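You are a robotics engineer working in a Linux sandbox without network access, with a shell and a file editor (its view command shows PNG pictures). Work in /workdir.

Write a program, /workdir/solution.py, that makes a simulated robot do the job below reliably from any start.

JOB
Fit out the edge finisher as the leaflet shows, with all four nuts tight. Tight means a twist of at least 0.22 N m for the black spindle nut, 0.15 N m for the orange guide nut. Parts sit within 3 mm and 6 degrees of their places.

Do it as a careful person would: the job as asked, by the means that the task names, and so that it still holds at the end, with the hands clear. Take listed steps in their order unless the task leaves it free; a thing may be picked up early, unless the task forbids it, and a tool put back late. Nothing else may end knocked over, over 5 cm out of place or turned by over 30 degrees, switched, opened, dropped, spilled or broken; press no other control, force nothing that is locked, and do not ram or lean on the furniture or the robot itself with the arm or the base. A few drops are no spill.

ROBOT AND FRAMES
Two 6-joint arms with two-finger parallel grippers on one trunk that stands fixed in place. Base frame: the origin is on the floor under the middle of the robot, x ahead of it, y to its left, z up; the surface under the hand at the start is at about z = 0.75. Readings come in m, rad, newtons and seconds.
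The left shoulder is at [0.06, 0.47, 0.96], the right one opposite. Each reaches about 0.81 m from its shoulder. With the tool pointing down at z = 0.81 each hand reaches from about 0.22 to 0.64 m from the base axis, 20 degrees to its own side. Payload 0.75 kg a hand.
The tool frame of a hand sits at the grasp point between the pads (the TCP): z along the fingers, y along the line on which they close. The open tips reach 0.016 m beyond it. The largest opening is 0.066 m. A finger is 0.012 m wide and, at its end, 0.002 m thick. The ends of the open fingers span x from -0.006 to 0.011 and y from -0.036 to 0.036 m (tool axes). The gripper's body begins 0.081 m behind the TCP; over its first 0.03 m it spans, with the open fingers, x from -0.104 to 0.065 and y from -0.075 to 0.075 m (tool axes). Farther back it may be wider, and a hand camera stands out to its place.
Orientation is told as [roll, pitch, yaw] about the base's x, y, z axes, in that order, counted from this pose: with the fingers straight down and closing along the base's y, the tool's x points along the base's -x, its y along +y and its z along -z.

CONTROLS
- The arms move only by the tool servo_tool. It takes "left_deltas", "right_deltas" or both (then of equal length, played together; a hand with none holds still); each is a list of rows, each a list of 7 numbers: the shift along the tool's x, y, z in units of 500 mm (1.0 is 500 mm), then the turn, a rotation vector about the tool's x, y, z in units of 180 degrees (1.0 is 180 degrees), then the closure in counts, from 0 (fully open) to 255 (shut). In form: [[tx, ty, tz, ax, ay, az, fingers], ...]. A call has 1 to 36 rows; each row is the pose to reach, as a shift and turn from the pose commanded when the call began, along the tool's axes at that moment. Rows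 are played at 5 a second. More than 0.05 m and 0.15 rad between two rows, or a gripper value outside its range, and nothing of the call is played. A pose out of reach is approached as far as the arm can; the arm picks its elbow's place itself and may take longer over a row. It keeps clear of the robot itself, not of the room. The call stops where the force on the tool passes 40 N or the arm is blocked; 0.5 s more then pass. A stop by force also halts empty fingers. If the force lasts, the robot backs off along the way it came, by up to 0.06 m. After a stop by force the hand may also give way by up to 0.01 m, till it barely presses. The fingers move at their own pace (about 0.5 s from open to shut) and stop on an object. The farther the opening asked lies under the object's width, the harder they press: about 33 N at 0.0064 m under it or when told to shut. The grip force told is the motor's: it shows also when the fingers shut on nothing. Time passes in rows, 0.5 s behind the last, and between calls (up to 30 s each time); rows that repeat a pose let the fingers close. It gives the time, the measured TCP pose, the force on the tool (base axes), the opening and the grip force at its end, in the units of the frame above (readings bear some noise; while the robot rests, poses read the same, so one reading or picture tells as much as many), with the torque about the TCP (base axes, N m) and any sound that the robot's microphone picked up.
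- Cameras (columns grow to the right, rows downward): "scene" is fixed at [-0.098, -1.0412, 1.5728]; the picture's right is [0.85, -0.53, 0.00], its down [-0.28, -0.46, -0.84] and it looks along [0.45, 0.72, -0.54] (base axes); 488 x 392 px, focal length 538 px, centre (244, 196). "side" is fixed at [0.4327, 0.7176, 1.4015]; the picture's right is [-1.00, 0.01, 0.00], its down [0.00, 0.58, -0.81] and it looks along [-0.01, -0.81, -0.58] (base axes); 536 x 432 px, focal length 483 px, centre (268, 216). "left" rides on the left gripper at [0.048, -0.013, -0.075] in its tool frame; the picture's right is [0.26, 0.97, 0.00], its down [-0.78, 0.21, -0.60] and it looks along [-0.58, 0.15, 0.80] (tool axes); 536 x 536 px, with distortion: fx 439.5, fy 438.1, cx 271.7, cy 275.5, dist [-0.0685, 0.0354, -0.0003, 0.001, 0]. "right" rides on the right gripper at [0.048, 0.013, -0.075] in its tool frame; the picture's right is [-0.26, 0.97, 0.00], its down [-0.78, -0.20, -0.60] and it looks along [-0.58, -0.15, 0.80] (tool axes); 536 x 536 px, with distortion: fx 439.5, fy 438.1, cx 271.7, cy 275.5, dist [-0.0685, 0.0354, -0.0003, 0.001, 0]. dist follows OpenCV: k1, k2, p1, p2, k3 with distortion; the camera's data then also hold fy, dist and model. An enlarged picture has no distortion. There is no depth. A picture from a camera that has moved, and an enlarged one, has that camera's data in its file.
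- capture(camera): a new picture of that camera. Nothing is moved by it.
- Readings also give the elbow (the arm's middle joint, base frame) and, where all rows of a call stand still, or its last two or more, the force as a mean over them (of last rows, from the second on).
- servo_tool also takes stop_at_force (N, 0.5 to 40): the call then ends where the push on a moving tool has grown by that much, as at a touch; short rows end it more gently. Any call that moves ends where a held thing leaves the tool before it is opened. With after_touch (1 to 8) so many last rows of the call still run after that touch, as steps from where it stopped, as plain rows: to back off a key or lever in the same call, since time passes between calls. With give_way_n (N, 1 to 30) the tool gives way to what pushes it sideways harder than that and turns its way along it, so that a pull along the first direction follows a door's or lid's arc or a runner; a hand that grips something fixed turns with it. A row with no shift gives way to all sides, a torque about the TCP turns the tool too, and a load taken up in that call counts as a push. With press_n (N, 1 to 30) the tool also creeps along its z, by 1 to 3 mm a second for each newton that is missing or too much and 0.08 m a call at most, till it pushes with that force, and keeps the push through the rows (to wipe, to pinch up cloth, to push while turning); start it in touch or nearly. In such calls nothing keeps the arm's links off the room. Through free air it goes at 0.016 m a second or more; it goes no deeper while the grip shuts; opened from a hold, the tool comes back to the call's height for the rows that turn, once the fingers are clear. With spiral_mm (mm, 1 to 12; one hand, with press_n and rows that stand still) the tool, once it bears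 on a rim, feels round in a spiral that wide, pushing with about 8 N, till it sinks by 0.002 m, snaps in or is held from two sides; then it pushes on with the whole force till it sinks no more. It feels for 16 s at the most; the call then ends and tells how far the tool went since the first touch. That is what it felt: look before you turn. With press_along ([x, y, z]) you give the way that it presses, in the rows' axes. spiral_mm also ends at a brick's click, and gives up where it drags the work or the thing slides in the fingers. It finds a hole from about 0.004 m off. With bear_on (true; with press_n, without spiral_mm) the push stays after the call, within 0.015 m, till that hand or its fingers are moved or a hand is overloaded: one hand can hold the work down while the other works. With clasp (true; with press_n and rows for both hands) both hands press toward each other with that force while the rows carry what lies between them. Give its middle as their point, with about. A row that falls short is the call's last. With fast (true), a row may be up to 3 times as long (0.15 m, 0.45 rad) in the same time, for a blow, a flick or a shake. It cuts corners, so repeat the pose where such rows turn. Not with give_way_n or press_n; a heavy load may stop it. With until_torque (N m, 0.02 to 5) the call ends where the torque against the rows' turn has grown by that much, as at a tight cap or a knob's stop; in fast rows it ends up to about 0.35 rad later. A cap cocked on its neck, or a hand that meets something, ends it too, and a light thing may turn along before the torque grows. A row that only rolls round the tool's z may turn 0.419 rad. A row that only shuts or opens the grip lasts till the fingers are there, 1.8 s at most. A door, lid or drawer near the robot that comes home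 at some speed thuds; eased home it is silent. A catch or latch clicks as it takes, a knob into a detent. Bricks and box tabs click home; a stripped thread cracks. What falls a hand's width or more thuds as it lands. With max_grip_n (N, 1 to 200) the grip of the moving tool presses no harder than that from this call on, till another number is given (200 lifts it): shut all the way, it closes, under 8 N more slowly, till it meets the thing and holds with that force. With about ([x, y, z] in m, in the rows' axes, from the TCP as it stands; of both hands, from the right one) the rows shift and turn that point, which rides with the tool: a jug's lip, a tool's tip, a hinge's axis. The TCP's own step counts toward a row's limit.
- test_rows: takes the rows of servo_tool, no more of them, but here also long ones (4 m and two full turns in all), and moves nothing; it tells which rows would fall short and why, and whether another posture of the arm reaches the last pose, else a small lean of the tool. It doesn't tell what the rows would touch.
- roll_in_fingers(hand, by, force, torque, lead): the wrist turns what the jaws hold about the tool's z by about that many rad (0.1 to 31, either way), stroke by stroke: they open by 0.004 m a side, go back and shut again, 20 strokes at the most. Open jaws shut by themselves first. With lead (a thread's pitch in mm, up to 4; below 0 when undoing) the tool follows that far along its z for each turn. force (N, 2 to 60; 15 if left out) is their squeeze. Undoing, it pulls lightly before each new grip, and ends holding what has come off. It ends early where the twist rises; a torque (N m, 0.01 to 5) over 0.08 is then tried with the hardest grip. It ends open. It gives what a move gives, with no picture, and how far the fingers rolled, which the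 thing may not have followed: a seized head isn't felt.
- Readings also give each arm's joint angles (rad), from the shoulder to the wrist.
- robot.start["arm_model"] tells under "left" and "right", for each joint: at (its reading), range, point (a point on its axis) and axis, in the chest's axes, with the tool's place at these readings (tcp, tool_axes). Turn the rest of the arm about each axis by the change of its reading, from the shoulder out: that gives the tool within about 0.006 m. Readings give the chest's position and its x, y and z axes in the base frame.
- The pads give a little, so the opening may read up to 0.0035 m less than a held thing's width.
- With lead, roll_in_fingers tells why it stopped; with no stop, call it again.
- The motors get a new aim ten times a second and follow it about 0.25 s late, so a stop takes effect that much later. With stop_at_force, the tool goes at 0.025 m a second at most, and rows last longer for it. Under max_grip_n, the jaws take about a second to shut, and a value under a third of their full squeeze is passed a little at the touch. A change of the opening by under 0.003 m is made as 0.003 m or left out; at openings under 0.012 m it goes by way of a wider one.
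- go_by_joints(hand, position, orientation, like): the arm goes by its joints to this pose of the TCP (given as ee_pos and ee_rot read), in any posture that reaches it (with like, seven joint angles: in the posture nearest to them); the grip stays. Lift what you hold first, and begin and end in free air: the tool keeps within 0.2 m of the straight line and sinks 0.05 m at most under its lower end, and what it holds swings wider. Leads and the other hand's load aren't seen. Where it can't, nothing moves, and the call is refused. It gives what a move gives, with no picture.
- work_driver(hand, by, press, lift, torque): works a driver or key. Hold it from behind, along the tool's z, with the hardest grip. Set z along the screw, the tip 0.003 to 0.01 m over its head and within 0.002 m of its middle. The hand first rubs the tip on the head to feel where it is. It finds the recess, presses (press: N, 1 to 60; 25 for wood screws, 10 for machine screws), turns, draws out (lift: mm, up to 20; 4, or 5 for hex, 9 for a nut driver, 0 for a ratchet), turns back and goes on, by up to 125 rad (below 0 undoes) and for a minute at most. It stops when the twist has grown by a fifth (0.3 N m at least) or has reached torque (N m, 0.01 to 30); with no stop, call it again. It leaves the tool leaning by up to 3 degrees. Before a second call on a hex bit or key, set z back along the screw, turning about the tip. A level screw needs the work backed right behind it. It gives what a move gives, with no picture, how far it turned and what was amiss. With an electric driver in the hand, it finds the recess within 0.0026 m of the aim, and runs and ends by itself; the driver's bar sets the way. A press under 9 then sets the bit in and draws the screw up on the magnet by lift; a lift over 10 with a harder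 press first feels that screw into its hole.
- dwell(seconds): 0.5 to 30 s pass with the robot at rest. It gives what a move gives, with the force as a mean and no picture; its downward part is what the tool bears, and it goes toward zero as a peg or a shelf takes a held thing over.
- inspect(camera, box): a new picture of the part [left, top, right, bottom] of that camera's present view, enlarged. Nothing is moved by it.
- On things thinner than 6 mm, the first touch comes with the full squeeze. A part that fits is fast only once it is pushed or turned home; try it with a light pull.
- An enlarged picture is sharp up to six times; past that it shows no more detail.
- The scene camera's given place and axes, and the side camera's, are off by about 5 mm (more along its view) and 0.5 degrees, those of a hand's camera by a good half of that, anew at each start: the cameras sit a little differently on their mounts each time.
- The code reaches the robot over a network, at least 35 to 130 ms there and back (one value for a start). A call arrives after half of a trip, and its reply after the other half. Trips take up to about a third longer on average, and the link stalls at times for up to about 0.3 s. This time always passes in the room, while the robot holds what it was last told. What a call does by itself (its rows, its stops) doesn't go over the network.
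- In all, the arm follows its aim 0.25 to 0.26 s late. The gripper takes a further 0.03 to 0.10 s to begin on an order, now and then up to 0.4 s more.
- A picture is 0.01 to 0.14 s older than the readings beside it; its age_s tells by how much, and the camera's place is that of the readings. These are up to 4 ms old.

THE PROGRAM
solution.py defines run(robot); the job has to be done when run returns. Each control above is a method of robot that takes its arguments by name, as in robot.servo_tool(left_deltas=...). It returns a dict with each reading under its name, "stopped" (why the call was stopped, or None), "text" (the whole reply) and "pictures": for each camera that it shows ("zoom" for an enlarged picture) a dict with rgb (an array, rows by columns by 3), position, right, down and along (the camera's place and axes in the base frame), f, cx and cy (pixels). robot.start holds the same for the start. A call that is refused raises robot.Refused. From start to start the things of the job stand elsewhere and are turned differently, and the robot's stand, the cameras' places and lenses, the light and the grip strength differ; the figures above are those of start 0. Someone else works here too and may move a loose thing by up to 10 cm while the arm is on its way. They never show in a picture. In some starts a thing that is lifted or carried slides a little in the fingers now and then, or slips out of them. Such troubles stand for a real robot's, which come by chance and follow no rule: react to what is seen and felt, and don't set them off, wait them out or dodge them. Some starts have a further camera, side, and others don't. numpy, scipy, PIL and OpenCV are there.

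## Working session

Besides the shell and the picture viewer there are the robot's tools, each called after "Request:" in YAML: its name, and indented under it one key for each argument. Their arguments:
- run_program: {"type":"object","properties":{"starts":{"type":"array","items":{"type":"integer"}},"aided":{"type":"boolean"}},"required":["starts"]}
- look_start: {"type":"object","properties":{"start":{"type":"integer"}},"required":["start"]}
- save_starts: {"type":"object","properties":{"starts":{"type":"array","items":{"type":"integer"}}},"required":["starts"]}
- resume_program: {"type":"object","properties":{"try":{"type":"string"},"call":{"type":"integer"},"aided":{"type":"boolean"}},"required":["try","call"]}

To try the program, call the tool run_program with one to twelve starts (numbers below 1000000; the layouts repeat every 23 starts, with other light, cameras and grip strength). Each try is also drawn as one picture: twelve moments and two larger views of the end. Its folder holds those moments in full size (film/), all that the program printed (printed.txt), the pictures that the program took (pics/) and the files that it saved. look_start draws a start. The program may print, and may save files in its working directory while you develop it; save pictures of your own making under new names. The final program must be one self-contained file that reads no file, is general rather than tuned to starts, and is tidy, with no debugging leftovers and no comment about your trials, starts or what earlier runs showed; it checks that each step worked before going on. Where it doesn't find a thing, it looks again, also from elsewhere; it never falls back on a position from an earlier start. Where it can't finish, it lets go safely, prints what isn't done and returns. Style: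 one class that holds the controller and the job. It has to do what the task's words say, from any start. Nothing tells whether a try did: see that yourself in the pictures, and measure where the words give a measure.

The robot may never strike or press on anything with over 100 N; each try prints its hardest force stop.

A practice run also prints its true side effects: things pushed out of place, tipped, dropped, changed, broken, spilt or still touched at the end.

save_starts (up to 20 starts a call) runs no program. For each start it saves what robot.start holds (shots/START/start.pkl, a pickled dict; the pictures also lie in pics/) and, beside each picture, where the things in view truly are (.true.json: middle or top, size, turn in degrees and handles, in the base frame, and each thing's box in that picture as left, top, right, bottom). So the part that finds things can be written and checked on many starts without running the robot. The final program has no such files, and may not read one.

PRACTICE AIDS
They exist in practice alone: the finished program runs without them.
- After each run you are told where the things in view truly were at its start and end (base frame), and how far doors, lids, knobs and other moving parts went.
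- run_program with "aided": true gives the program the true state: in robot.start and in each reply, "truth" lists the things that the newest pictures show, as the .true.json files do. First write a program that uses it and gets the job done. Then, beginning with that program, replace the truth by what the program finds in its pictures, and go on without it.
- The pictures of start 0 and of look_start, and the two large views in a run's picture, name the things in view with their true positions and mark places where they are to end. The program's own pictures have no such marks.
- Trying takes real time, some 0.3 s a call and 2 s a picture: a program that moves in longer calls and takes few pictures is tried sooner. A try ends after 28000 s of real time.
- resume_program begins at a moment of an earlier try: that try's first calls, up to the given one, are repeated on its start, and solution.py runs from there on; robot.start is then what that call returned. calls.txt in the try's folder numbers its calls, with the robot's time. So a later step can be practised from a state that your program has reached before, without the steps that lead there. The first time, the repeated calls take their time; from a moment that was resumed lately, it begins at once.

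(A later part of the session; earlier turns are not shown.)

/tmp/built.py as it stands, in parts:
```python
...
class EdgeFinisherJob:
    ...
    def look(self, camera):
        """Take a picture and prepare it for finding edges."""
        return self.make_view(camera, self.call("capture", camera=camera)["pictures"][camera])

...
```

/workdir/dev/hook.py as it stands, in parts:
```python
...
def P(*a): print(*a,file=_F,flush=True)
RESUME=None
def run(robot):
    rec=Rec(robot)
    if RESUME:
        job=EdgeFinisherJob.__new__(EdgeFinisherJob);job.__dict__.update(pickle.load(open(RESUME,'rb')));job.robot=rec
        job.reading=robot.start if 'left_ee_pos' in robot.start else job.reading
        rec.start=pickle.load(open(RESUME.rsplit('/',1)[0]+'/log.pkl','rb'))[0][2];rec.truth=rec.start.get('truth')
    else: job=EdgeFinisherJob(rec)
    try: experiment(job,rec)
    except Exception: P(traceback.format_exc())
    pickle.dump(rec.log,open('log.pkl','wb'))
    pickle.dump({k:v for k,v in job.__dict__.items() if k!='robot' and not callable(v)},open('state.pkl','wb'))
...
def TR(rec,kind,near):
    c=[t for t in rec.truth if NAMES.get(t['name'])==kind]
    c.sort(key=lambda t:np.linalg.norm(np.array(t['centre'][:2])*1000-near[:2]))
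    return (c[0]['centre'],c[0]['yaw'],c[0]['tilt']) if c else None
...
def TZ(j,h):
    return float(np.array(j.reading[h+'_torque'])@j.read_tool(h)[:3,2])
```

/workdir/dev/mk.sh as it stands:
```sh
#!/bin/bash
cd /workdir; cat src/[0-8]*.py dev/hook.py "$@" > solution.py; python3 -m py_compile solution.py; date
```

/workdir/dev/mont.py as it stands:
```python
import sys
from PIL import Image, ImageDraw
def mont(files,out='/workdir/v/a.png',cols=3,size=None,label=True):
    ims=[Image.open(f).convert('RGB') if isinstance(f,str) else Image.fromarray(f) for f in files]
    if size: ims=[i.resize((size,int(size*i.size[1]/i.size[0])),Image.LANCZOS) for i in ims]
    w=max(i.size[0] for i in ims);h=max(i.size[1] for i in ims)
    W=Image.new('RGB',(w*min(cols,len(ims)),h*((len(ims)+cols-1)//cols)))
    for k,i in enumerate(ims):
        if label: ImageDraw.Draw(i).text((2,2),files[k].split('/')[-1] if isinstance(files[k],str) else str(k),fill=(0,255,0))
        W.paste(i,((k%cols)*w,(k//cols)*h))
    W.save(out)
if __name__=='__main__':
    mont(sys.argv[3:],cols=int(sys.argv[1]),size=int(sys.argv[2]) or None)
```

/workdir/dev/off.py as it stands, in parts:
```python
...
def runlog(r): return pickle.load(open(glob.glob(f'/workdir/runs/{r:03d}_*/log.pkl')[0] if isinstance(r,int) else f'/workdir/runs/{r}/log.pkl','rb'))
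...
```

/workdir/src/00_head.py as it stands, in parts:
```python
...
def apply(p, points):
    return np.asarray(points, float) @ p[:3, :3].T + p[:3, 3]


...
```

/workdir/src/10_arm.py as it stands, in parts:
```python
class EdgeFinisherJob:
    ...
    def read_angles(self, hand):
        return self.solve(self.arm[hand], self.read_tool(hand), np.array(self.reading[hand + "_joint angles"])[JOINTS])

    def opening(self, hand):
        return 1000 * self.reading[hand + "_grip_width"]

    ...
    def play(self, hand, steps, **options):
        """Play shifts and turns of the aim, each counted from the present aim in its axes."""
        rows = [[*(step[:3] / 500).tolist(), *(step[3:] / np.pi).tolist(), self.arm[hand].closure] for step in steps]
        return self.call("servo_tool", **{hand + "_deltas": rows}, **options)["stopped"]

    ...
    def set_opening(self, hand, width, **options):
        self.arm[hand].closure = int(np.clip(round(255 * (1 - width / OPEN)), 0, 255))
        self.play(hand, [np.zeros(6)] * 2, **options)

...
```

```bash
cd /workdir && cat runs/023_start4/o.txt
```

```text
start Tz -0.04 roll 0.02 lag [ 0.71 -8.27 -5.53  0.34 -3.5  -0.83] #1 tip [449.95  59.35 873.19] F [4.9, -5.6, 13.9] T [0.3, 0.32, 0.04] w 32.1 g 32.6  
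       ([0.457, 0.06, 0.879], -28.0, 0)
first Tz -0.08 roll -2.46 lag [  3.42 -44.08  -2.79  -0.23   4.4  -16.05] #3 tip [452.47  59.52 872.68] F [10.2, -7.6, 3.5] T [-0.08, 0.25, 0.07] w 32.1 g 32.8  
       ([0.457, 0.06, 0.878], -172.0, 0)
opened Tz -0.06 roll -2.46 lag [  3.42 -44.08  -2.79  -0.23   4.4  -16.05] #5 tip [449.46  58.19 871.13] F [8.1, -9.3, 1.0] T [0.1, 0.16, 0.06] w 46.1 g 0.0  
       ([0.457, 0.06, 0.878], -172.0, 0)
[ 0.24 -0.52  0.1 ]
shut Tz 0.04 roll 2.53 lag [  2.   -34.03 -11.5   -2.36   3.5    0.81] #14 tip [451.49  59.98 875.06] F [5.5, -4.0, -0.7] T [0.07, 0.15, -0.04] w 33.4 g 9.1  
       ([0.457, 0.06, 0.878], -170.0, 0)
stroke Tz -0.10 roll -2.46 lag [ -0.12 -50.4    0.06  -3.66 -13.18 -10.12] #17 tip [448.65  60.06 872.65] F [1.1, -0.9, -1.5] T [-0.05, -0.06, 0.1] w 32.4 g 8.7  
       ([0.457, 0.06, 0.877], -84.0, 0)
opened Tz 0.00 roll -2.47 lag [ -0.12 -50.4    0.06  -3.66 -13.18 -10.12] #19 tip [449.54  57.19 872.79] F [8.0, -9.9, -1.8] T [0.16, 0.09, 0.0] w 46.4 g 0.1  
       ([0.457, 0.06, 0.877], -84.0, 0)
[-0.37 -0.39 -0.21]
shut Tz -0.06 roll 2.52 lag [ -0.69 -32.28 -11.5   -0.04   3.5   -0.65] #27 tip [451.78  60.16 872.58] F [4.2, -4.3, -0.1] T [0.06, 0.08, 0.06] w 33.4 g 9.2  
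       ([0.457, 0.06, 0.877], -84.0, 0)
stroke Tz -0.06 roll -2.46 lag [  0.11 -54.26   6.25   0.42 -13.65 -10.31] #30 tip [450.11  59.98 870.34] F [8.3, -9.0, 0.1] T [0.29, 0.13, 0.07] w 33.4 g 9.0  
       ([0.457, 0.06, 0.876], -7.0, 0)
opened Tz -0.02 roll -2.47 lag [  0.11 -54.26   6.25   0.42 -13.65 -10.31] #32 tip [450.56  59.33 870.73] F [3.4, -3.9, -2.3] T [0.08, 0.14, 0.02] w 46.4 g 0.1  
       ([0.457, 0.06, 0.876], -7.0, 0)
[ 0.37  0.24 -0.92]
shut Tz -0.07 roll 2.52 lag [ -2.   -48.79  -0.5   -1.99  -3.5   -3.  ] #38 tip [451.71  59.35 870.08] F [0.3, -0.4, -4.0] T [-0.14, -0.14, 0.07] w 32.5 g 9.5  
       ([0.457, 0.06, 0.876], -7.0, 0)
stroke Tz -0.06 roll -2.47 lag [  0.24 -55.55   7.28   2.94 -11.61  -5.47] #41 tip [450.96  59.96 868.93] F [11.4, -11.0, 0.1] T [0.23, 0.04, 0.07] w 32.5 g 9.0  
       ([0.457, 0.06, 0.875], 66.0, 0)
opened Tz -0.04 roll -2.47 lag [  0.24 -55.55   7.28   2.94 -11.61  -5.47] #43 tip [450.24  59.38 870.12] F [4.2, -3.8, -2.5] T [-0.08, -0.13, 0.04] w 46.5 g 0.1  
       ([0.457, 0.06, 0.875], 66.0, 0)
[-0.51 -0.48  0.07]
shut Tz -0.01 roll 2.52 lag [ -0.96 -49.69  -0.5   -0.44  -3.5   -3.  ] #50 tip [451.58  60.9  869.5 ] F [11.0, -11.3, 0.3] T [0.18, 0.07, 0.01] w 33.4 g 8.6  
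       ([0.457, 0.06, 0.875], 67.0, 0)
stroke Tz -0.07 roll -2.47 lag [ -0.28 -46.63  -9.62   3.24   1.33  -9.11] #53 tip [450.43  60.2  867.92] F [10.8, -11.7, 1.3] T [0.21, 0.14, 0.07] w 32.5 g 6.9  
       ([0.457, 0.06, 0.874], 156.0, 0)
opened Tz 0.00 roll -2.47 lag [ -0.28 -46.63  -9.62   3.24   1.33  -9.11] #55 tip [450.37  60.17 868.22] F [5.1, -5.4, -1.7] T [0.07, -0.03, 0.0] w 46.5 g 0.0  
       ([0.457, 0.06, 0.874], 156.0, 0)
[ 0.32  0.38 -0.7 ]
shut Tz 0.04 roll 2.52 lag [  0.57 -39.11  -9.35  -0.96   1.23   3.  ] #66 tip [451.98  59.12 869.06] F [6.0, -3.2, -0.9] T [0.1, -0.03, -0.04] w 33.4 g 8.2  
       ([0.457, 0.06, 0.874], 158.0, 0)
stroke Tz -0.06 roll -2.47 lag [  0.76 -53.33   4.42   0.66  -9.13  -7.69] #69 tip [450.84  59.81 867.32] F [12.7, -12.3, 1.1] T [0.25, 0.07, 0.07] w 32.5 g 8.8  
       ([0.457, 0.06, 0.873], -114.0, 0)
opened Tz -0.03 roll -2.47 lag [  0.76 -53.33   4.42   0.66  -9.13  -7.69] #71 tip [448.09  58.14 866.83] F [6.6, -6.7, -1.3] T [0.01, 0.14, 0.03] w 46.5 g 0.1  
       ([0.457, 0.06, 0.873], -114.0, 0)
[-0.16 -0.48  0.4 ]
shut Tz 0.00 roll 2.52 lag [  2.   -48.7   -0.5    1.46  -3.5    0.59] #79 tip [451.49  60.   867.28] F [-2.8, 3.8, -2.8] T [-0.09, -0.19, 0.0] w 33.4 g 8.8  
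       ([0.457, 0.06, 0.873], -113.0, 0)
stroke Tz -0.03 roll -2.47 lag [  0.03 -48.6   -4.88   1.92  -3.    -7.63] #82 tip [450.38  60.09 866.22] F [3.6, -2.7, 0.3] T [0.01, -0.17, 0.03] w 33.4 g 8.6  
       ([0.457, 0.06, 0.871], -36.0, 0)
opened Tz -0.05 roll -2.47 lag [  0.03 -48.6   -4.88   1.92  -3.    -7.63] #84 tip [450.26  59.72 863.81] F [10.3, -10.8, -1.5] T [0.16, 0.09, 0.05] w 46.4 g 0.0  
       ([0.457, 0.06, 0.871], -36.0, 0)
[ 0.24  0.05 -0.22]
shut Tz -0.02 roll 2.52 lag [ -2.   -46.46  -0.5    1.24  -3.5   -3.  ] #91 tip [451.85  58.98 867.68] F [0.2, 0.3, -0.3] T [0.04, 0.01, 0.02] w 32.6 g 8.6  
       ([0.457, 0.06, 0.871], -36.0, 0)
stroke Tz -0.06 roll -2.46 lag [ -0.4  -48.84  -3.21   5.38  -0.64 -15.51] #94 tip [451.37  59.81 864.61] F [11.5, -10.8, 1.0] T [0.24, 0.11, 0.07] w 32.5 g 8.4  
       ([0.457, 0.06, 0.87], 37.0, 0)
opened Tz -0.04 roll -2.46 lag [ -0.4  -48.84  -3.21   5.38  -0.64 -15.51] #96 tip [450.36  59.87 861.52] F [11.6, -9.9, 0.1] T [0.17, 0.1, 0.04] w 46.5 g 0.1  
       ([0.457, 0.06, 0.87], 37.0, 0)
[ 0.38 -0.48 -0.21]
shut Tz -0.00 roll 2.52 lag [ -1.21 -49.15  -0.5    0.82  -3.5   -3.  ] #103 tip [451.52  60.01 863.87] F [3.5, -2.9, -2.0] T [-0.14, -0.08, 0.0] w 33.4 g 9.8  
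       ([0.457, 0.06, 0.87], 38.0, 0)
stroke Tz 0.10 roll 1.08 lag [  0.   -28.89  -6.     0.     0.     0.  ] #105 tip [452.35  58.33 865.04] F [1.4, 0.0, 0.5] T [-0.09, -0.13, -0.1] w 32.5 g 8.4 stopped in row 19 (left hand): the torque grew by the amount asked; the commanded pose is now the measured one 
       ([0.457, 0.06, 0.87], -30.0, 0)
SAVED mid.pkl at call 105
```

```bash
cd /workdir && cp runs/022_start4/log.pkl /tmp/log22.pkl && sed -i "s#RESUME.rsplit('/',1)\[0\]+'/log.pkl'#RESUME0#; s#^RESUME=None#RESUME=None;RESUME0='/workdir/runs/022_start4/log.pkl'#" dev/hook.py && cat > dev/x7.py <<'E'
RESUME='/workdir/runs/023_start4/mid.pkl'
def experiment(j,rec):
    h='left';arm=j.arm[h];c=apply(j.machine,(12.2,50,0))
    def rep(tag,look=True):
        r=j.reading;s=r.get('sound')
        if look: j.look(h)
        P(tag,'Tz %.2f roll %.3f'%(TZ(j,h),j.read_angles(h)[5]),'w %.1f'%j.opening(h),r[h+'_grasp_force'],r[h+'_torque'],r[h+'_ft_force'],TR(rec,'black nut',c),r.get('stopped') or '',s or '')
    rep('start')
    j.set_opening(h,0,max_grip_n=200);rep('hard')
    P(j.reading['text'])
    s=np.sign(j.read_angles(h)[5])
    for n in range(60):
        j.play(h,[np.r_[0,0,0,0,0,0.02]]*3);rep('%d'%n)
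E
dev/mk.sh dev/x7.py; tail -3 runs/023_start4/calls.txt
```

```text
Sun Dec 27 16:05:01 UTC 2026
319 503.9 s capture
320 510.3 s servo_tool
321 510.4 s capture
```

Request:
resume_program:
  try: "023_start4"
  call: 321
  aided: true

```text
start 4: the program ran to its end; ended at 591 s after 123 calls; force stops 0; side effects: fin nut0 is still touched; picture: runs/024_start4/film.png
truly, at the start (base frame, m): steel collar middle [0.292, 0.232, 0.754], turned 123.0 degrees; sanding drum middle [0.537, 0.274, 0.771], turned -158.0 degrees; steel collar middle [0.222, 0.315, 0.754], turned -121.0 degrees; steel collar middle [0.339, -0.15, 0.754], turned -97.0 degrees; grooved burnisher middle [0.336, 0.019, 0.766], turned 171.0 degrees; brass spacer middle [0.415, -0.317, 0.756], turned -12.0 degrees; felt buff middle [0.698, -0.209, 0.759], turned -83.0 degrees; steel collar middle [0.494, -0.183, 0.754], turned -91.0 degrees; strap guide middle [0.256, -0.13, 0.756], turned 92.0 degrees; beeswax stick middle [0.617, -0.217, 0.777], turned -55.0 degrees; little gum jar middle [0.344, 0.161, 0.77], turned 165.0 degrees; black spindle nut middle [0.327, 0.358, 0.758], turned 0.0 degrees; orange guide nut middle [0.355, 0.227, 0.758], turned -11.0 degrees; black spindle nut middle [0.336, -0.271, 0.758], turned 46.0 degrees; orange guide nut middle [0.309, -0.072, 0.758], turned 13.0 degrees; leaflet middle [0.736, 0.085, 0.883], turned -89.0 degrees
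truly, at the end (base frame, m): sanding drum middle [0.457, 0.06, 0.832], turned 178.0 degrees; steel collar middle [0.457, 0.059, 0.857], turned -168.0 degrees; steel collar middle [0.339, -0.15, 0.754], turned -97.0 degrees; grooved burnisher middle [0.336, 0.019, 0.766], turned 171.0 degrees; brass spacer middle [0.415, -0.317, 0.756], turned -12.0 degrees; felt buff middle [0.698, -0.209, 0.759], turned -83.0 degrees; steel collar middle [0.494, -0.183, 0.754], turned -91.0 degrees; strap guide middle [0.256, -0.13, 0.756], turned 92.0 degrees; beeswax stick middle [0.617, -0.217, 0.777], turned -55.0 degrees; little gum jar middle [0.344, 0.161, 0.77], turned 165.0 degrees; black spindle nut middle [0.457, 0.06, 0.87], turned -77.0 degrees; orange guide nut middle [0.355, 0.227, 0.758], turned -11.0 degrees; black spindle nut middle [0.336, -0.271, 0.758], turned 46.0 degrees; orange guide nut middle [0.309, -0.072, 0.758], turned 13.0 degrees; leaflet middle [0.736, 0.085, 0.883], turned -89.0 degrees; scrap tray middle [0.395, -0.433, 0.763], turned -90.0 degrees
```

```bash
cd /workdir && cat runs/024_start4/o.txt | cut -c1-200
```

```text
start Tz 0.09 roll 1.083 w 32.5 8.2 [-0.11, -0.08, -0.09] [0.1, -0.6, 6.1] ([0.457, 0.06, 0.87], -30.0, 0)  
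hard Tz 0.06 roll 1.088 w 31.9 30.9 [-0.13, -0.08, -0.06] [-0.7, 2.2, 4.2] ([0.457, 0.06, 0.87], -30.0, 0)  
time_s: 512.2
left_ee_pos: [0.4611, 0.0566, 0.8824]
left_ee_rot: [-0.026, -0.026, 0.284]
left_ft_force: [-0.7, 2.2, 4.2]
left_mean force: [-1.11, 1.57, 3.61]
left_torque: [-0.13, -0.08, -0.06]
left_grip_width: 0.0319
left_grasp_force: 30.9
left_joint angles: [0.803, 0.883, 0.0, 0.763, -0.009, 1.461, 1.087]
left_elbow: [0.247, 0.2759, 1.1041]
right_ee_pos: [0.2813, -0.4665, 1.0192]
right_ee_rot: [-0.004, -0.012, -0.001]
right_ft_force: [0.9, 0.1, -1.0]
right_mean force: [0.29, -0.37, -0.25]
right_torque: [-0.02, 0.0, -0.02]
right_grip_width: 0.066
right_grasp_force: 0.1
right_joint angles: [0.019, -0.457, 0.0, 2.15, -0.003, 1.436, 0.021]
right_elbow: [-0.019, -0.4711, 1.2549]
left joints allow a turn about the tool's z of: [4.014, -1.92]
chest position: [0.0, -0.0, 0.9599]
chest axes: [[1.0, 0.0, 0.0], [0.0, 1.0, 0.0], [0.0, 0.0, 1.0]]
0 Tz -0.05 roll 1.084 w 31.9 31.2 [0.23, 0.13, 0.06] [7.8, -9.5, 6.1] ([0.457, 0.06, 0.87], -30.0, 0)  
1 Tz -0.06 roll 1.063 w 31.9 30.9 [0.39, 0.22, 0.07] [9.0, -8.8, 7.7] ([0.457, 0.06, 0.87], -31.0, 0)  
2 Tz -0.08 roll 1.040 w 31.9 31.6 [0.34, 0.09, 0.09] [5.3, -6.8, 0.0] ([0.457, 0.06, 0.87], -33.0, 0)  
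3 Tz -0.06 roll 1.018 w 31.9 31.3 [0.22, 0.2, 0.06] [8.5, -9.6, 4.4] ([0.457, 0.06, 0.87], -34.0, 0)  
4 Tz -0.04 roll 1.005 w 31.9 30.9 [0.31, 0.16, 0.05] [7.8, -9.1, 4.7] ([0.457, 0.06, 0.87], -34.0, 0)  
5 Tz -0.06 roll 0.983 w 31.9 31.2 [0.33, 0.05, 0.07] [3.5, -6.0, 0.6] ([0.457, 0.06, 0.87], -36.0, 0)  
6 Tz -0.23 roll 0.972 w 31.9 30.8 [-0.27, -0.26, 0.23] [-7.9, 7.4, -1.5] ([0.457, 0.06, 0.87], -36.0, 0)  
7 Tz -0.08 roll 0.943 w 31.9 31.2 [0.14, 0.35, 0.08] [4.0, -4.6, 2.5] ([0.457, 0.06, 0.87], -38.0, 0)  
8 Tz -0.06 roll 0.919 w 31.9 31.1 [0.37, 0.16, 0.07] [5.0, -7.0, 3.1] ([0.457, 0.06, 0.87], -39.0, 0)  
9 Tz -0.25 roll 0.913 w 31.9 31.3 [0.04, 0.23, 0.25] [3.6, -4.2, 0.0] ([0.457, 0.06, 0.87], -40.0, 0)  
10 Tz -0.05 roll 0.875 w 31.9 31.2 [0.27, 0.13, 0.06] [5.5, -6.6, 3.6] ([0.457, 0.06, 0.87], -42.0, 0)  
11 Tz -0.03 roll 0.861 w 31.9 31.3 [0.43, 0.1, 0.04] [6.1, -7.0, 2.2] ([0.457, 0.06, 0.87], -43.0, 0)  
12 Tz -0.30 roll 0.855 w 31.9 31.6 [-0.16, -0.22, 0.3] [-8.3, 7.7, -1.2] ([0.457, 0.06, 0.87], -43.0, 0)  
13 Tz -0.08 roll 0.828 w 31.9 31.4 [0.08, 0.24, 0.08] [8.1, -9.6, 4.1] ([0.457, 0.06, 0.87], -44.0, 0)  
14 Tz -0.06 roll 0.801 w 31.9 31.3 [0.42, 0.21, 0.07] [10.2, -11.2, 7.2] ([0.457, 0.06, 0.87], -46.0, 0)  
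15 Tz -0.28 roll 0.794 w 31.9 31.2 [-0.26, -0.23, 0.28] [-8.4, 6.9, -2.8] ([0.457, 0.06, 0.87], -46.0, 0)  
16 Tz -0.06 roll 0.764 w 31.9 31.5 [0.16, 0.28, 0.06] [9.0, -10.4, 6.9] ([0.457, 0.06, 0.87], -48.0, 0)  
17 Tz -0.17 roll 0.750 w 31.9 31.2 [-0.36, -0.2, 0.16] [-3.1, 2.5, 0.2] ([0.457, 0.06, 0.87], -49.0, 0)  
18 Tz -0.39 roll 0.741 w 31.9 31.0 [-0.01, -0.24, 0.4] [-3.4, 0.8, 0.0] ([0.457, 0.06, 0.87], -49.0, 0)  
19 Tz -0.47 roll 0.727 w 31.9 31.0 [-0.01, -0.21, 0.48] [-3.4, 0.4, 0.3] ([0.457, 0.06, 0.87], -49.0, 0)  
20 Tz -0.49 roll 0.704 w 31.9 31.5 [-0.06, 0.21, 0.48] [6.6, -7.8, 3.0] ([0.457, 0.06, 0.87], -50.0, 0)  
21 Tz -0.49 roll 0.684 w 31.9 31.3 [0.11, -0.09, 0.5] [4.1, -5.4, -0.2] ([0.457, 0.06, 0.87], -51.0, 0)  
22 Tz -0.53 roll 0.673 w 31.9 31.2 [0.07, -0.32, 0.54] [-6.9, 5.0, -1.7] ([0.457, 0.06, 0.87], -52.0, 0)  
23 Tz -0.08 roll 0.623 w 32.0 31.8 [-0.08, -0.08, 0.08] [5.4, -7.0, 2.1] ([0.457, 0.06, 0.87], -54.0, 0)  
24 Tz -0.05 roll 0.601 w 32.0 31.3 [0.02, 0.1, 0.05] [9.7, -10.6, 4.0] ([0.457, 0.06, 0.87], -56.0, 0)  
25 Tz -0.06 roll 0.578 w 32.0 31.0 [0.01, 0.1, 0.06] [9.1, -10.8, 3.3] ([0.457, 0.06, 0.87], -57.0, 0)  
26 Tz -0.09 roll 0.563 w 32.0 31.2 [0.02, 0.0, 0.09] [5.7, -8.5, 2.4] ([0.457, 0.06, 0.87], -58.0, 0)  
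27 Tz -0.16 roll 0.549 w 32.0 31.8 [0.22, 0.03, 0.17] [8.3, -8.9, 0.7] ([0.457, 0.06, 0.87], -58.0, 0)  
28 Tz -0.52 roll 0.546 w 32.0 30.9 [0.29, -0.06, 0.53] [6.3, -8.7, -0.5] ([0.457, 0.06, 0.87], -59.0, 0)  
29 Tz -0.08 roll 0.499 w 32.0 31.4 [0.04, 0.22, 0.07] [11.4, -13.2, 5.8] ([0.457, 0.06, 0.87], -61.0, 0)  
30 Tz -0.07 roll 0.477 w 32.0 31.9 [0.31, 0.08, 0.08] [12.2, -14.3, 5.2] ([0.457, 0.06, 0.87], -63.0, 0)  
31 Tz -0.27 roll 0.475 w 32.0 31.7 [0.03, -0.34, 0.28] [-1.2, -1.3, -1.3] ([0.457, 0.06, 0.87], -63.0, 0)  
32 Tz -0.52 roll 0.472 w 32.0 31.2 [0.07, -0.29, 0.53] [-1.5, 0.4, 1.0] ([0.457, 0.06, 0.87], -63.0, 0)  
33 Tz -0.05 roll 0.424 w 32.0 31.1 [-0.02, 0.22, 0.04] [11.8, -13.6, 5.6] ([0.457, 0.06, 0.87], -66.0, 0)  
34 Tz -0.03 roll 0.399 w 32.0 31.1 [0.21, 0.09, 0.04] [10.9, -12.8, 6.6] ([0.457, 0.06, 0.87], -67.0, 0)  
35 Tz -0.30 roll 0.398 w 32.0 31.2 [-0.08, -0.42, 0.31] [-4.9, 2.9, -3.2] ([0.457, 0.06, 0.87], -67.0, 0)  
36 Tz -0.66 roll 0.394 w 32.0 31.5 [-0.05, -0.36, 0.67] [-3.6, 0.0, -1.1] ([0.457, 0.06, 0.87], -67.0, 0)  
37 Tz -0.65 roll 0.382 w 32.0 31.8 [-0.09, -0.43, 0.66] [-4.1, 0.8, -2.4] ([0.457, 0.06, 0.87], -67.0, 0)  
38 Tz -0.75 roll 0.368 w 32.1 31.6 [0.02, 0.05, 0.75] [0.1, -4.2, -0.2] ([0.457, 0.06, 0.87], -68.0, 0)  
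39 Tz -0.78 roll 0.345 w 32.2 31.9 [0.04, 0.02, 0.78] [2.0, -5.1, -0.1] ([0.457, 0.06, 0.87], -68.0, 0)  
40 Tz -0.76 roll 0.320 w 32.2 32.2 [0.25, -0.13, 0.77] [0.0, -2.7, -1.1] ([0.457, 0.06, 0.87], -68.0, 0)  
41 Tz -0.71 roll 0.303 w 32.2 32.3 [-0.07, -0.29, 0.72] [-3.0, -0.4, -2.4] ([0.457, 0.06, 0.87], -68.0, 0)  
42 Tz -0.67 roll 0.279 w 32.4 32.9 [0.24, -0.03, 0.68] [6.7, -10.5, 0.3] ([0.457, 0.06, 0.87], -69.0, 0)  
43 Tz -0.07 roll 0.221 w 32.4 32.7 [-0.05, 0.12, 0.06] [14.7, -17.1, 3.1] ([0.457, 0.06, 0.87], -72.0, 0)  
44 Tz -0.30 roll 0.215 w 32.4 32.9 [-0.26, -0.12, 0.29] [3.5, -6.7, 0.6] ([0.457, 0.06, 0.87], -72.0, 0)  
45 Tz -0.55 roll 0.212 w 32.4 33.6 [-0.06, -0.19, 0.56] [3.7, -8.5, -0.7] ([0.457, 0.06, 0.87], -72.0, 0)  
46 Tz -0.72 roll 0.202 w 32.5 33.4 [0.16, -0.17, 0.73] [5.9, -9.4, 0.5] ([0.457, 0.06, 0.87], -72.0, 0)  
47 Tz -0.71 roll 0.183 w 32.5 33.0 [0.19, -0.08, 0.72] [7.0, -9.8, 1.3] ([0.457, 0.06, 0.87], -72.0, 0)  
48 Tz -0.72 roll 0.168 w 32.6 33.2 [0.03, 0.11, 0.72] [5.2, -10.0, 0.1] ([0.457, 0.06, 0.87], -73.0, 0)  
49 Tz -0.77 roll 0.147 w 32.6 32.8 [-0.06, 0.13, 0.76] [7.6, -11.6, -0.7] ([0.457, 0.06, 0.87], -73.0, 0)  
50 Tz -0.75 roll 0.125 w 32.6 32.8 [-0.01, -0.18, 0.76] [1.2, -5.9, -2.4] ([0.457, 0.06, 0.87], -73.0, 0)  
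51 Tz -0.76 roll 0.105 w 32.8 32.7 [0.09, -0.17, 0.77] [1.3, -6.0, -2.7] ([0.457, 0.06, 0.87], -73.0, 0)  
52 Tz -0.72 roll 0.079 w 32.8 33.0 [0.22, -0.09, 0.73] [9.9, -15.1, -0.2] ([0.457, 0.06, 0.87], -73.0, 0)  
53 Tz -0.43 roll 0.040 w 32.4 32.4 [0.15, -0.08, 0.44] [9.9, -15.4, -0.6] ([0.457, 0.06, 0.87], -73.0, 0)  
54 Tz -0.10 roll -0.003 w 32.2 32.7 [0.0, 0.25, 0.09] [18.5, -22.0, 2.4] ([0.457, 0.06, 0.87], -76.0, 0)  
55 Tz -0.08 roll -0.019 w 32.2 32.4 [-0.06, 0.26, 0.07] [18.7, -21.9, 3.5] ([0.457, 0.06, 0.87], -77.0, 0)  
56 Tz -0.39 roll -0.022 w 32.2 32.5 [-0.2, -0.3, 0.4] [9.7, -14.0, 0.5] ([0.457, 0.06, 0.87], -77.0, 0)  
57 Tz -0.57 roll -0.036 w 32.2 32.8 [0.05, -0.05, 0.58] [13.2, -17.4, 0.4] ([0.457, 0.06, 0.87], -77.0, 0)  
58 Tz -0.54 roll -0.049 w 32.2 32.0 [-0.02, -0.2, 0.55] [8.6, -13.5, -2.2] ([0.457, 0.06, 0.87], -77.0, 0)  
59 Tz -0.53 roll -0.072 w 32.0 31.2 [0.01, -0.11, 0.54] [8.7, -12.6, -2.4] ([0.457, 0.06, 0.87], -77.0, 0)  
```

```bash
cd /workdir && cat > /tmp/q.py <<'E'
exec(open('/workdir/dev/off.py').read())
L=runlog(24)
for n,kw,r in L[1:60]:
    if 'left_ee_pos' in r and n!='capture': print(n,r['time_s'],r['left_ee_pos'],r['left_ee_rot'],r['left_joint angles'],r['left_ft_force'],r.get('left_mean force'),r['left_torque'])
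print(L[5][2]['text'])
print(L[6][2]['text'])
print([t for t in L[6][2]['truth'] if 'nut' in t['name']])
E
python3 /tmp/q.py
```

```text
servo_tool 512.2 [0.4611, 0.0566, 0.8824] [-0.026, -0.026, 0.284] [0.803, 0.883, 0.0, 0.763, -0.009, 1.461, 1.087] [-0.7, 2.2, 4.2] [-1.11, 1.57, 3.61] [-0.13, -0.08, -0.06]
servo_tool 513.5 [0.4612, 0.0566, 0.8824] [-0.028, -0.026, 0.281] [0.803, 0.883, 0.0, 0.763, -0.009, 1.461, 1.084] [7.8, -9.5, 6.1] [7.65, -8.42, 6.37] [0.23, 0.13, 0.06]
servo_tool 514.9 [0.4612, 0.0566, 0.8824] [-0.028, -0.026, 0.26] [0.803, 0.881, 0.0, 0.764, -0.009, 1.459, 1.063] [9.0, -8.8, 7.7] [8.76, -9.64, 6.53] [0.39, 0.22, 0.07]
servo_tool 516.2 [0.4612, 0.0565, 0.8824] [-0.028, -0.026, 0.237] [0.803, 0.881, 0.0, 0.766, -0.009, 1.457, 1.04] [5.3, -6.8, 0.0] [5.33, -6.3, 4.2] [0.34, 0.09, 0.09]
servo_tool 517.5 [0.4612, 0.0563, 0.8824] [-0.03, -0.028, 0.215] [0.803, 0.881, 0.0, 0.766, -0.007, 1.456, 1.018] [8.5, -9.6, 4.4] [8.14, -8.6, 5.97] [0.22, 0.2, 0.06]
servo_tool 518.8 [0.4612, 0.0563, 0.8824] [-0.03, -0.028, 0.202] [0.803, 0.88, 0.0, 0.768, -0.007, 1.454, 1.005] [7.8, -9.1, 4.7] [8.01, -9.39, 6.07] [0.31, 0.16, 0.05]
servo_tool 520.0 [0.4612, 0.0562, 0.8824] [-0.029, -0.028, 0.18] [0.803, 0.88, 0.0, 0.77, -0.007, 1.452, 0.981] [3.5, -6.0, 0.6] [4.88, -6.4, 3.83] [0.33, 0.05, 0.07]
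servo_tool 521.3 [0.4611, 0.0562, 0.8824] [-0.029, -0.028, 0.169] [0.803, 0.881, 0.0, 0.766, -0.005, 1.456, 0.97] [-7.9, 7.4, -1.5] [-8.49, 7.41, -1.4] [-0.27, -0.26, 0.23]
servo_tool 522.6 [0.4613, 0.056, 0.8823] [-0.028, -0.03, 0.14] [0.803, 0.881, 0.0, 0.764, -0.007, 1.456, 0.942] [4.0, -4.6, 2.5] [3.43, -4.78, 1.76] [0.14, 0.35, 0.08]
servo_tool 523.9 [0.4614, 0.056, 0.8823] [-0.028, -0.03, 0.117] [0.803, 0.881, 0.0, 0.766, -0.005, 1.456, 0.92] [5.0, -7.0, 3.1] [5.78, -6.6, 2.44] [0.37, 0.16, 0.07]
servo_tool 525.2 [0.4613, 0.0559, 0.8824] [-0.026, -0.03, 0.11] [0.805, 0.883, 0.0, 0.763, -0.007, 1.457, 0.913] [3.6, -4.2, 0.0] [0.94, -1.09, -0.12] [0.04, 0.23, 0.25]
servo_tool 526.5 [0.4614, 0.0557, 0.8823] [-0.026, -0.031, 0.072] [0.803, 0.883, 0.0, 0.763, -0.007, 1.456, 0.874] [5.5, -6.6, 3.6] [5.93, -6.57, 2.32] [0.27, 0.13, 0.06]
servo_tool 527.8 [0.4614, 0.0557, 0.8823] [-0.026, -0.032, 0.058] [0.803, 0.883, 0.0, 0.764, -0.007, 1.456, 0.86] [6.1, -7.0, 2.2] [5.37, -7.3, 2.62] [0.43, 0.1, 0.04]
servo_tool 529.1 [0.4612, 0.0557, 0.8824] [-0.024, -0.03, 0.052] [0.803, 0.885, 0.0, 0.759, -0.007, 1.459, 0.855] [-8.3, 7.7, -1.2] [-7.93, 7.06, -1.23] [-0.16, -0.22, 0.3]
servo_tool 530.4 [0.4615, 0.0554, 0.8823] [-0.024, -0.033, 0.024] [0.805, 0.883, 0.0, 0.763, -0.007, 1.456, 0.827] [8.1, -9.6, 4.1] [9.13, -9.65, 6.28] [0.08, 0.24, 0.08]
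servo_tool 531.7 [0.4615, 0.0553, 0.8823] [-0.024, -0.035, -0.003] [0.805, 0.883, 0.0, 0.763, -0.007, 1.456, 0.799] [10.2, -11.2, 7.2] [4.05, -5.21, 3.99] [0.42, 0.21, 0.07]
servo_tool 533.0 [0.4612, 0.0554, 0.8824] [-0.021, -0.031, -0.01] [0.805, 0.887, 0.0, 0.756, -0.007, 1.463, 0.794] [-8.4, 6.9, -2.8] [-8.11, 7.63, -2.29] [-0.26, -0.23, 0.28]
servo_tool 534.3 [0.4615, 0.0551, 0.8823] [-0.023, -0.035, -0.04] [0.805, 0.885, 0.0, 0.759, -0.009, 1.457, 0.764] [9.0, -10.4, 6.9] [8.88, -10.43, 7.01] [0.16, 0.28, 0.06]
servo_tool 535.6 [0.4613, 0.0551, 0.8824] [-0.023, -0.035, -0.054] [0.805, 0.883, 0.0, 0.761, -0.007, 1.457, 0.749] [-3.1, 2.5, 0.2] [-3.72, 2.42, -0.31] [-0.36, -0.2, 0.16]
servo_tool 536.9 [0.4612, 0.0551, 0.8824] [-0.021, -0.035, -0.063] [0.805, 0.885, 0.0, 0.759, -0.007, 1.457, 0.742] [-3.4, 0.8, 0.0] [-3.04, 1.59, 0.18] [-0.01, -0.24, 0.4]
servo_tool 538.3 [0.4612, 0.0551, 0.8824] [-0.021, -0.035, -0.077] [0.805, 0.885, 0.0, 0.759, -0.007, 1.457, 0.728] [-3.4, 0.4, 0.3] [-2.66, 0.8, 0.23] [-0.01, -0.21, 0.48]
servo_tool 539.7 [0.4613, 0.0549, 0.8824] [-0.021, -0.037, -0.1] [0.805, 0.885, 0.0, 0.759, -0.007, 1.457, 0.705] [6.6, -7.8, 3.0] [3.98, -5.77, 0.88] [-0.06, 0.21, 0.48]
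servo_tool 541.0 [0.4612, 0.0549, 0.8824] [-0.021, -0.037, -0.12] [0.805, 0.885, 0.0, 0.759, -0.007, 1.457, 0.684] [4.1, -5.4, -0.2] [2.55, -4.75, -0.22] [0.11, -0.09, 0.5]
servo_tool 542.3 [0.4612, 0.0549, 0.8825] [-0.021, -0.037, -0.131] [0.805, 0.885, 0.0, 0.759, -0.007, 1.456, 0.672] [-6.9, 5.0, -1.7] [-6.08, 3.88, -1.0] [0.07, -0.32, 0.54]
servo_tool 543.6 [0.4613, 0.0546, 0.8824] [-0.019, -0.04, -0.182] [0.805, 0.883, 0.0, 0.763, -0.007, 1.452, 0.623] [5.4, -7.0, 2.1] [8.61, -10.19, 5.03] [-0.08, -0.08, 0.08]
servo_tool 544.9 [0.4613, 0.0544, 0.8824] [-0.019, -0.042, -0.204] [0.805, 0.883, 0.0, 0.763, -0.007, 1.45, 0.6] [9.7, -10.6, 4.0] [9.48, -10.43, 3.7] [0.02, 0.1, 0.05]
servo_tool 546.2 [0.4613, 0.0545, 0.8825] [-0.019, -0.042, -0.227] [0.805, 0.883, 0.0, 0.764, -0.005, 1.45, 0.578] [9.1, -10.8, 3.3] [8.88, -10.24, 3.46] [0.01, 0.1, 0.06]
servo_tool 547.5 [0.4612, 0.0545, 0.8825] [-0.02, -0.042, -0.241] [0.805, 0.881, 0.0, 0.764, -0.005, 1.45, 0.564] [5.7, -8.5, 2.4] [7.46, -9.14, 2.64] [0.02, 0.0, 0.09]
servo_tool 548.8 [0.4612, 0.0545, 0.8825] [-0.019, -0.042, -0.255] [0.805, 0.881, 0.0, 0.764, -0.005, 1.449, 0.55] [8.3, -8.9, 0.7] [7.53, -8.92, 1.24] [0.22, 0.03, 0.17]
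taken
time_s: 514.9
left_ee_pos: [0.4612, 0.0566, 0.8824]
left_ee_rot: [-0.028, -0.026, 0.26]
left_ft_force: [9.0, -8.8, 7.7]
left_mean force: [8.76, -9.64, 6.53]
left_torque: [0.39, 0.22, 0.07]
left_grip_width: 0.0319
left_grasp_force: 30.9
left_joint angles: [0.803, 0.881, 0.0, 0.764, -0.009, 1.459, 1.063]
left_elbow: [0.2468, 0.2761, 1.1051]
right_ee_pos: [0.2813, -0.4665, 1.0192]
right_ee_rot: [-0.004, -0.012, -0.001]
right_ft_force: [0.2, -0.1, 0.4]
right_mean force: [0.06, -0.19, 0.18]
right_torque: [-0.01, -0.01, 0.03]
right_grip_width: 0.066
right_grasp_force: 0.1
right_joint angles: [0.019, -0.457, 0.0, 2.15, -0.003, 1.436, 0.021]
right_elbow: [-0.019, -0.4711, 1.2549]
left joints allow a turn about the tool's z of: [4.014, -1.92]
chest position: [0.0, -0.0, 0.9599]
chest axes: [[1.0, 0.0, 0.0], [0.0, 1.0, 0.0001], [0.0, -0.0001, 1.0]]
[{'name': 'black spindle nut', 'centre': [0.457, 0.06, 0.87], 'size': [0.034, 0.034, 0.016], 'yaw': -31.0, 'tilt': 0, 'foot_top_z': [0.862, 0.878]}, {'name': 'orange guide nut', 'centre': [0.355, 0.227, 0.758], 'size': [0.025, 0.025, 0.016], 'yaw': -11.0, 'tilt': 0, 'foot_top_z': [0.75, 0.766]}, {'name': 'black spindle nut', 'centre': [0.336, -0.271, 0.758], 'size': [0.034, 0.034, 0.016], 'yaw': 46.0, 'tilt': 0, 'foot_top_z': [0.75, 0.766]}, {'name': 'orange guide nut', 'centre': [0.309, -0.072, 0.758], 'size': [0.025, 0.025, 0.016], 'yaw': 13.0, 'tilt': 0, 'foot_top_z': [0.75, 0.766]}]
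```

```bash
cd /workdir && cat > dev/x7.py <<'E'
RESUME='/workdir/runs/023_start4/mid.pkl'
def experiment(j,rec):
    h='left';arm=j.arm[h];c=apply(j.machine,(12.2,50,0))
    def rep(tag,look=True):
        r=j.reading;s=r.get('sound')
        if look: j.look(h)
        P(tag,'Tz %.2f roll %.3f'%(TZ(j,h),j.read_angles(h)[5]),'w %.1f'%j.opening(h),r[h+'_ft_force'],TR(rec,'black nut',c)[1],r.get('stopped') or '',s or '')
    rep('start')
    j.set_opening(h,0,max_grip_n=200);rep('hard')
    for lim in (.25,.45,.65):
        for n in range(60):
            j.play(h,[np.r_[0,0,0,0,0,0.015]]*1);rep('+%d'%n)
            if TZ(j,h)<-lim: break
        for n in range(14):
            j.play(h,[np.r_[0,0,0,0,0,-0.01]]*1);rep('   -%d'%n)
E
dev/mk.sh dev/x7.py
```

```text
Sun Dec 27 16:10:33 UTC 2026
```

Request:
resume_program:
  try: "023_start4"
  call: 321
  aided: true

```text
start 4: the program ran to its end; ended at 613 s after 223 calls; force stops 0; side effects: fin nut0 is still touched; picture: runs/025_start4/film.png
truly, at the start (base frame, m): steel collar middle [0.292, 0.232, 0.754], turned 123.0 degrees; sanding drum middle [0.537, 0.274, 0.771], turned -158.0 degrees; steel collar middle [0.222, 0.315, 0.754], turned -121.0 degrees; steel collar middle [0.339, -0.15, 0.754], turned -97.0 degrees; grooved burnisher middle [0.336, 0.019, 0.766], turned 171.0 degrees; brass spacer middle [0.415, -0.317, 0.756], turned -12.0 degrees; felt buff middle [0.698, -0.209, 0.759], turned -83.0 degrees; steel collar middle [0.494, -0.183, 0.754], turned -91.0 degrees; strap guide middle [0.256, -0.13, 0.756], turned 92.0 degrees; beeswax stick middle [0.617, -0.217, 0.777], turned -55.0 degrees; little gum jar middle [0.344, 0.161, 0.77], turned 165.0 degrees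; black spindle nut middle [0.327, 0.358, 0.758], turned 0.0 degrees; orange guide nut middle [0.355, 0.227, 0.758], turned -11.0 degrees; black spindle nut middle [0.336, -0.271, 0.758], turned 46.0 degrees; orange guide nut middle [0.309, -0.072, 0.758], turned 13.0 degrees; leaflet middle [0.736, 0.085, 0.883], turned -89.0 degrees
truly, at the end (base frame, m): sanding drum middle [0.457, 0.06, 0.832], turned 178.0 degrees; steel collar middle [0.457, 0.059, 0.857], turned -167.0 degrees; steel collar middle [0.339, -0.15, 0.754], turned -97.0 degrees; grooved burnisher middle [0.336, 0.019, 0.766], turned 171.0 degrees; brass spacer middle [0.415, -0.317, 0.756], turned -12.0 degrees; felt buff middle [0.698, -0.209, 0.759], turned -83.0 degrees; steel collar middle [0.494, -0.183, 0.754], turned -91.0 degrees; strap guide middle [0.256, -0.13, 0.756], turned 92.0 degrees; beeswax stick middle [0.617, -0.217, 0.777], turned -55.0 degrees; little gum jar middle [0.344, 0.161, 0.77], turned 165.0 degrees; black spindle nut middle [0.457, 0.06, 0.87], turned -63.0 degrees; orange guide nut middle [0.355, 0.227, 0.758], turned -11.0 degrees; black spindle nut middle [0.336, -0.271, 0.758], turned 46.0 degrees; orange guide nut middle [0.309, -0.072, 0.758], turned 13.0 degrees; leaflet middle [0.736, 0.085, 0.883], turned -89.0 degrees; scrap tray middle [0.395, -0.433, 0.763], turned -90.0 degrees
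```

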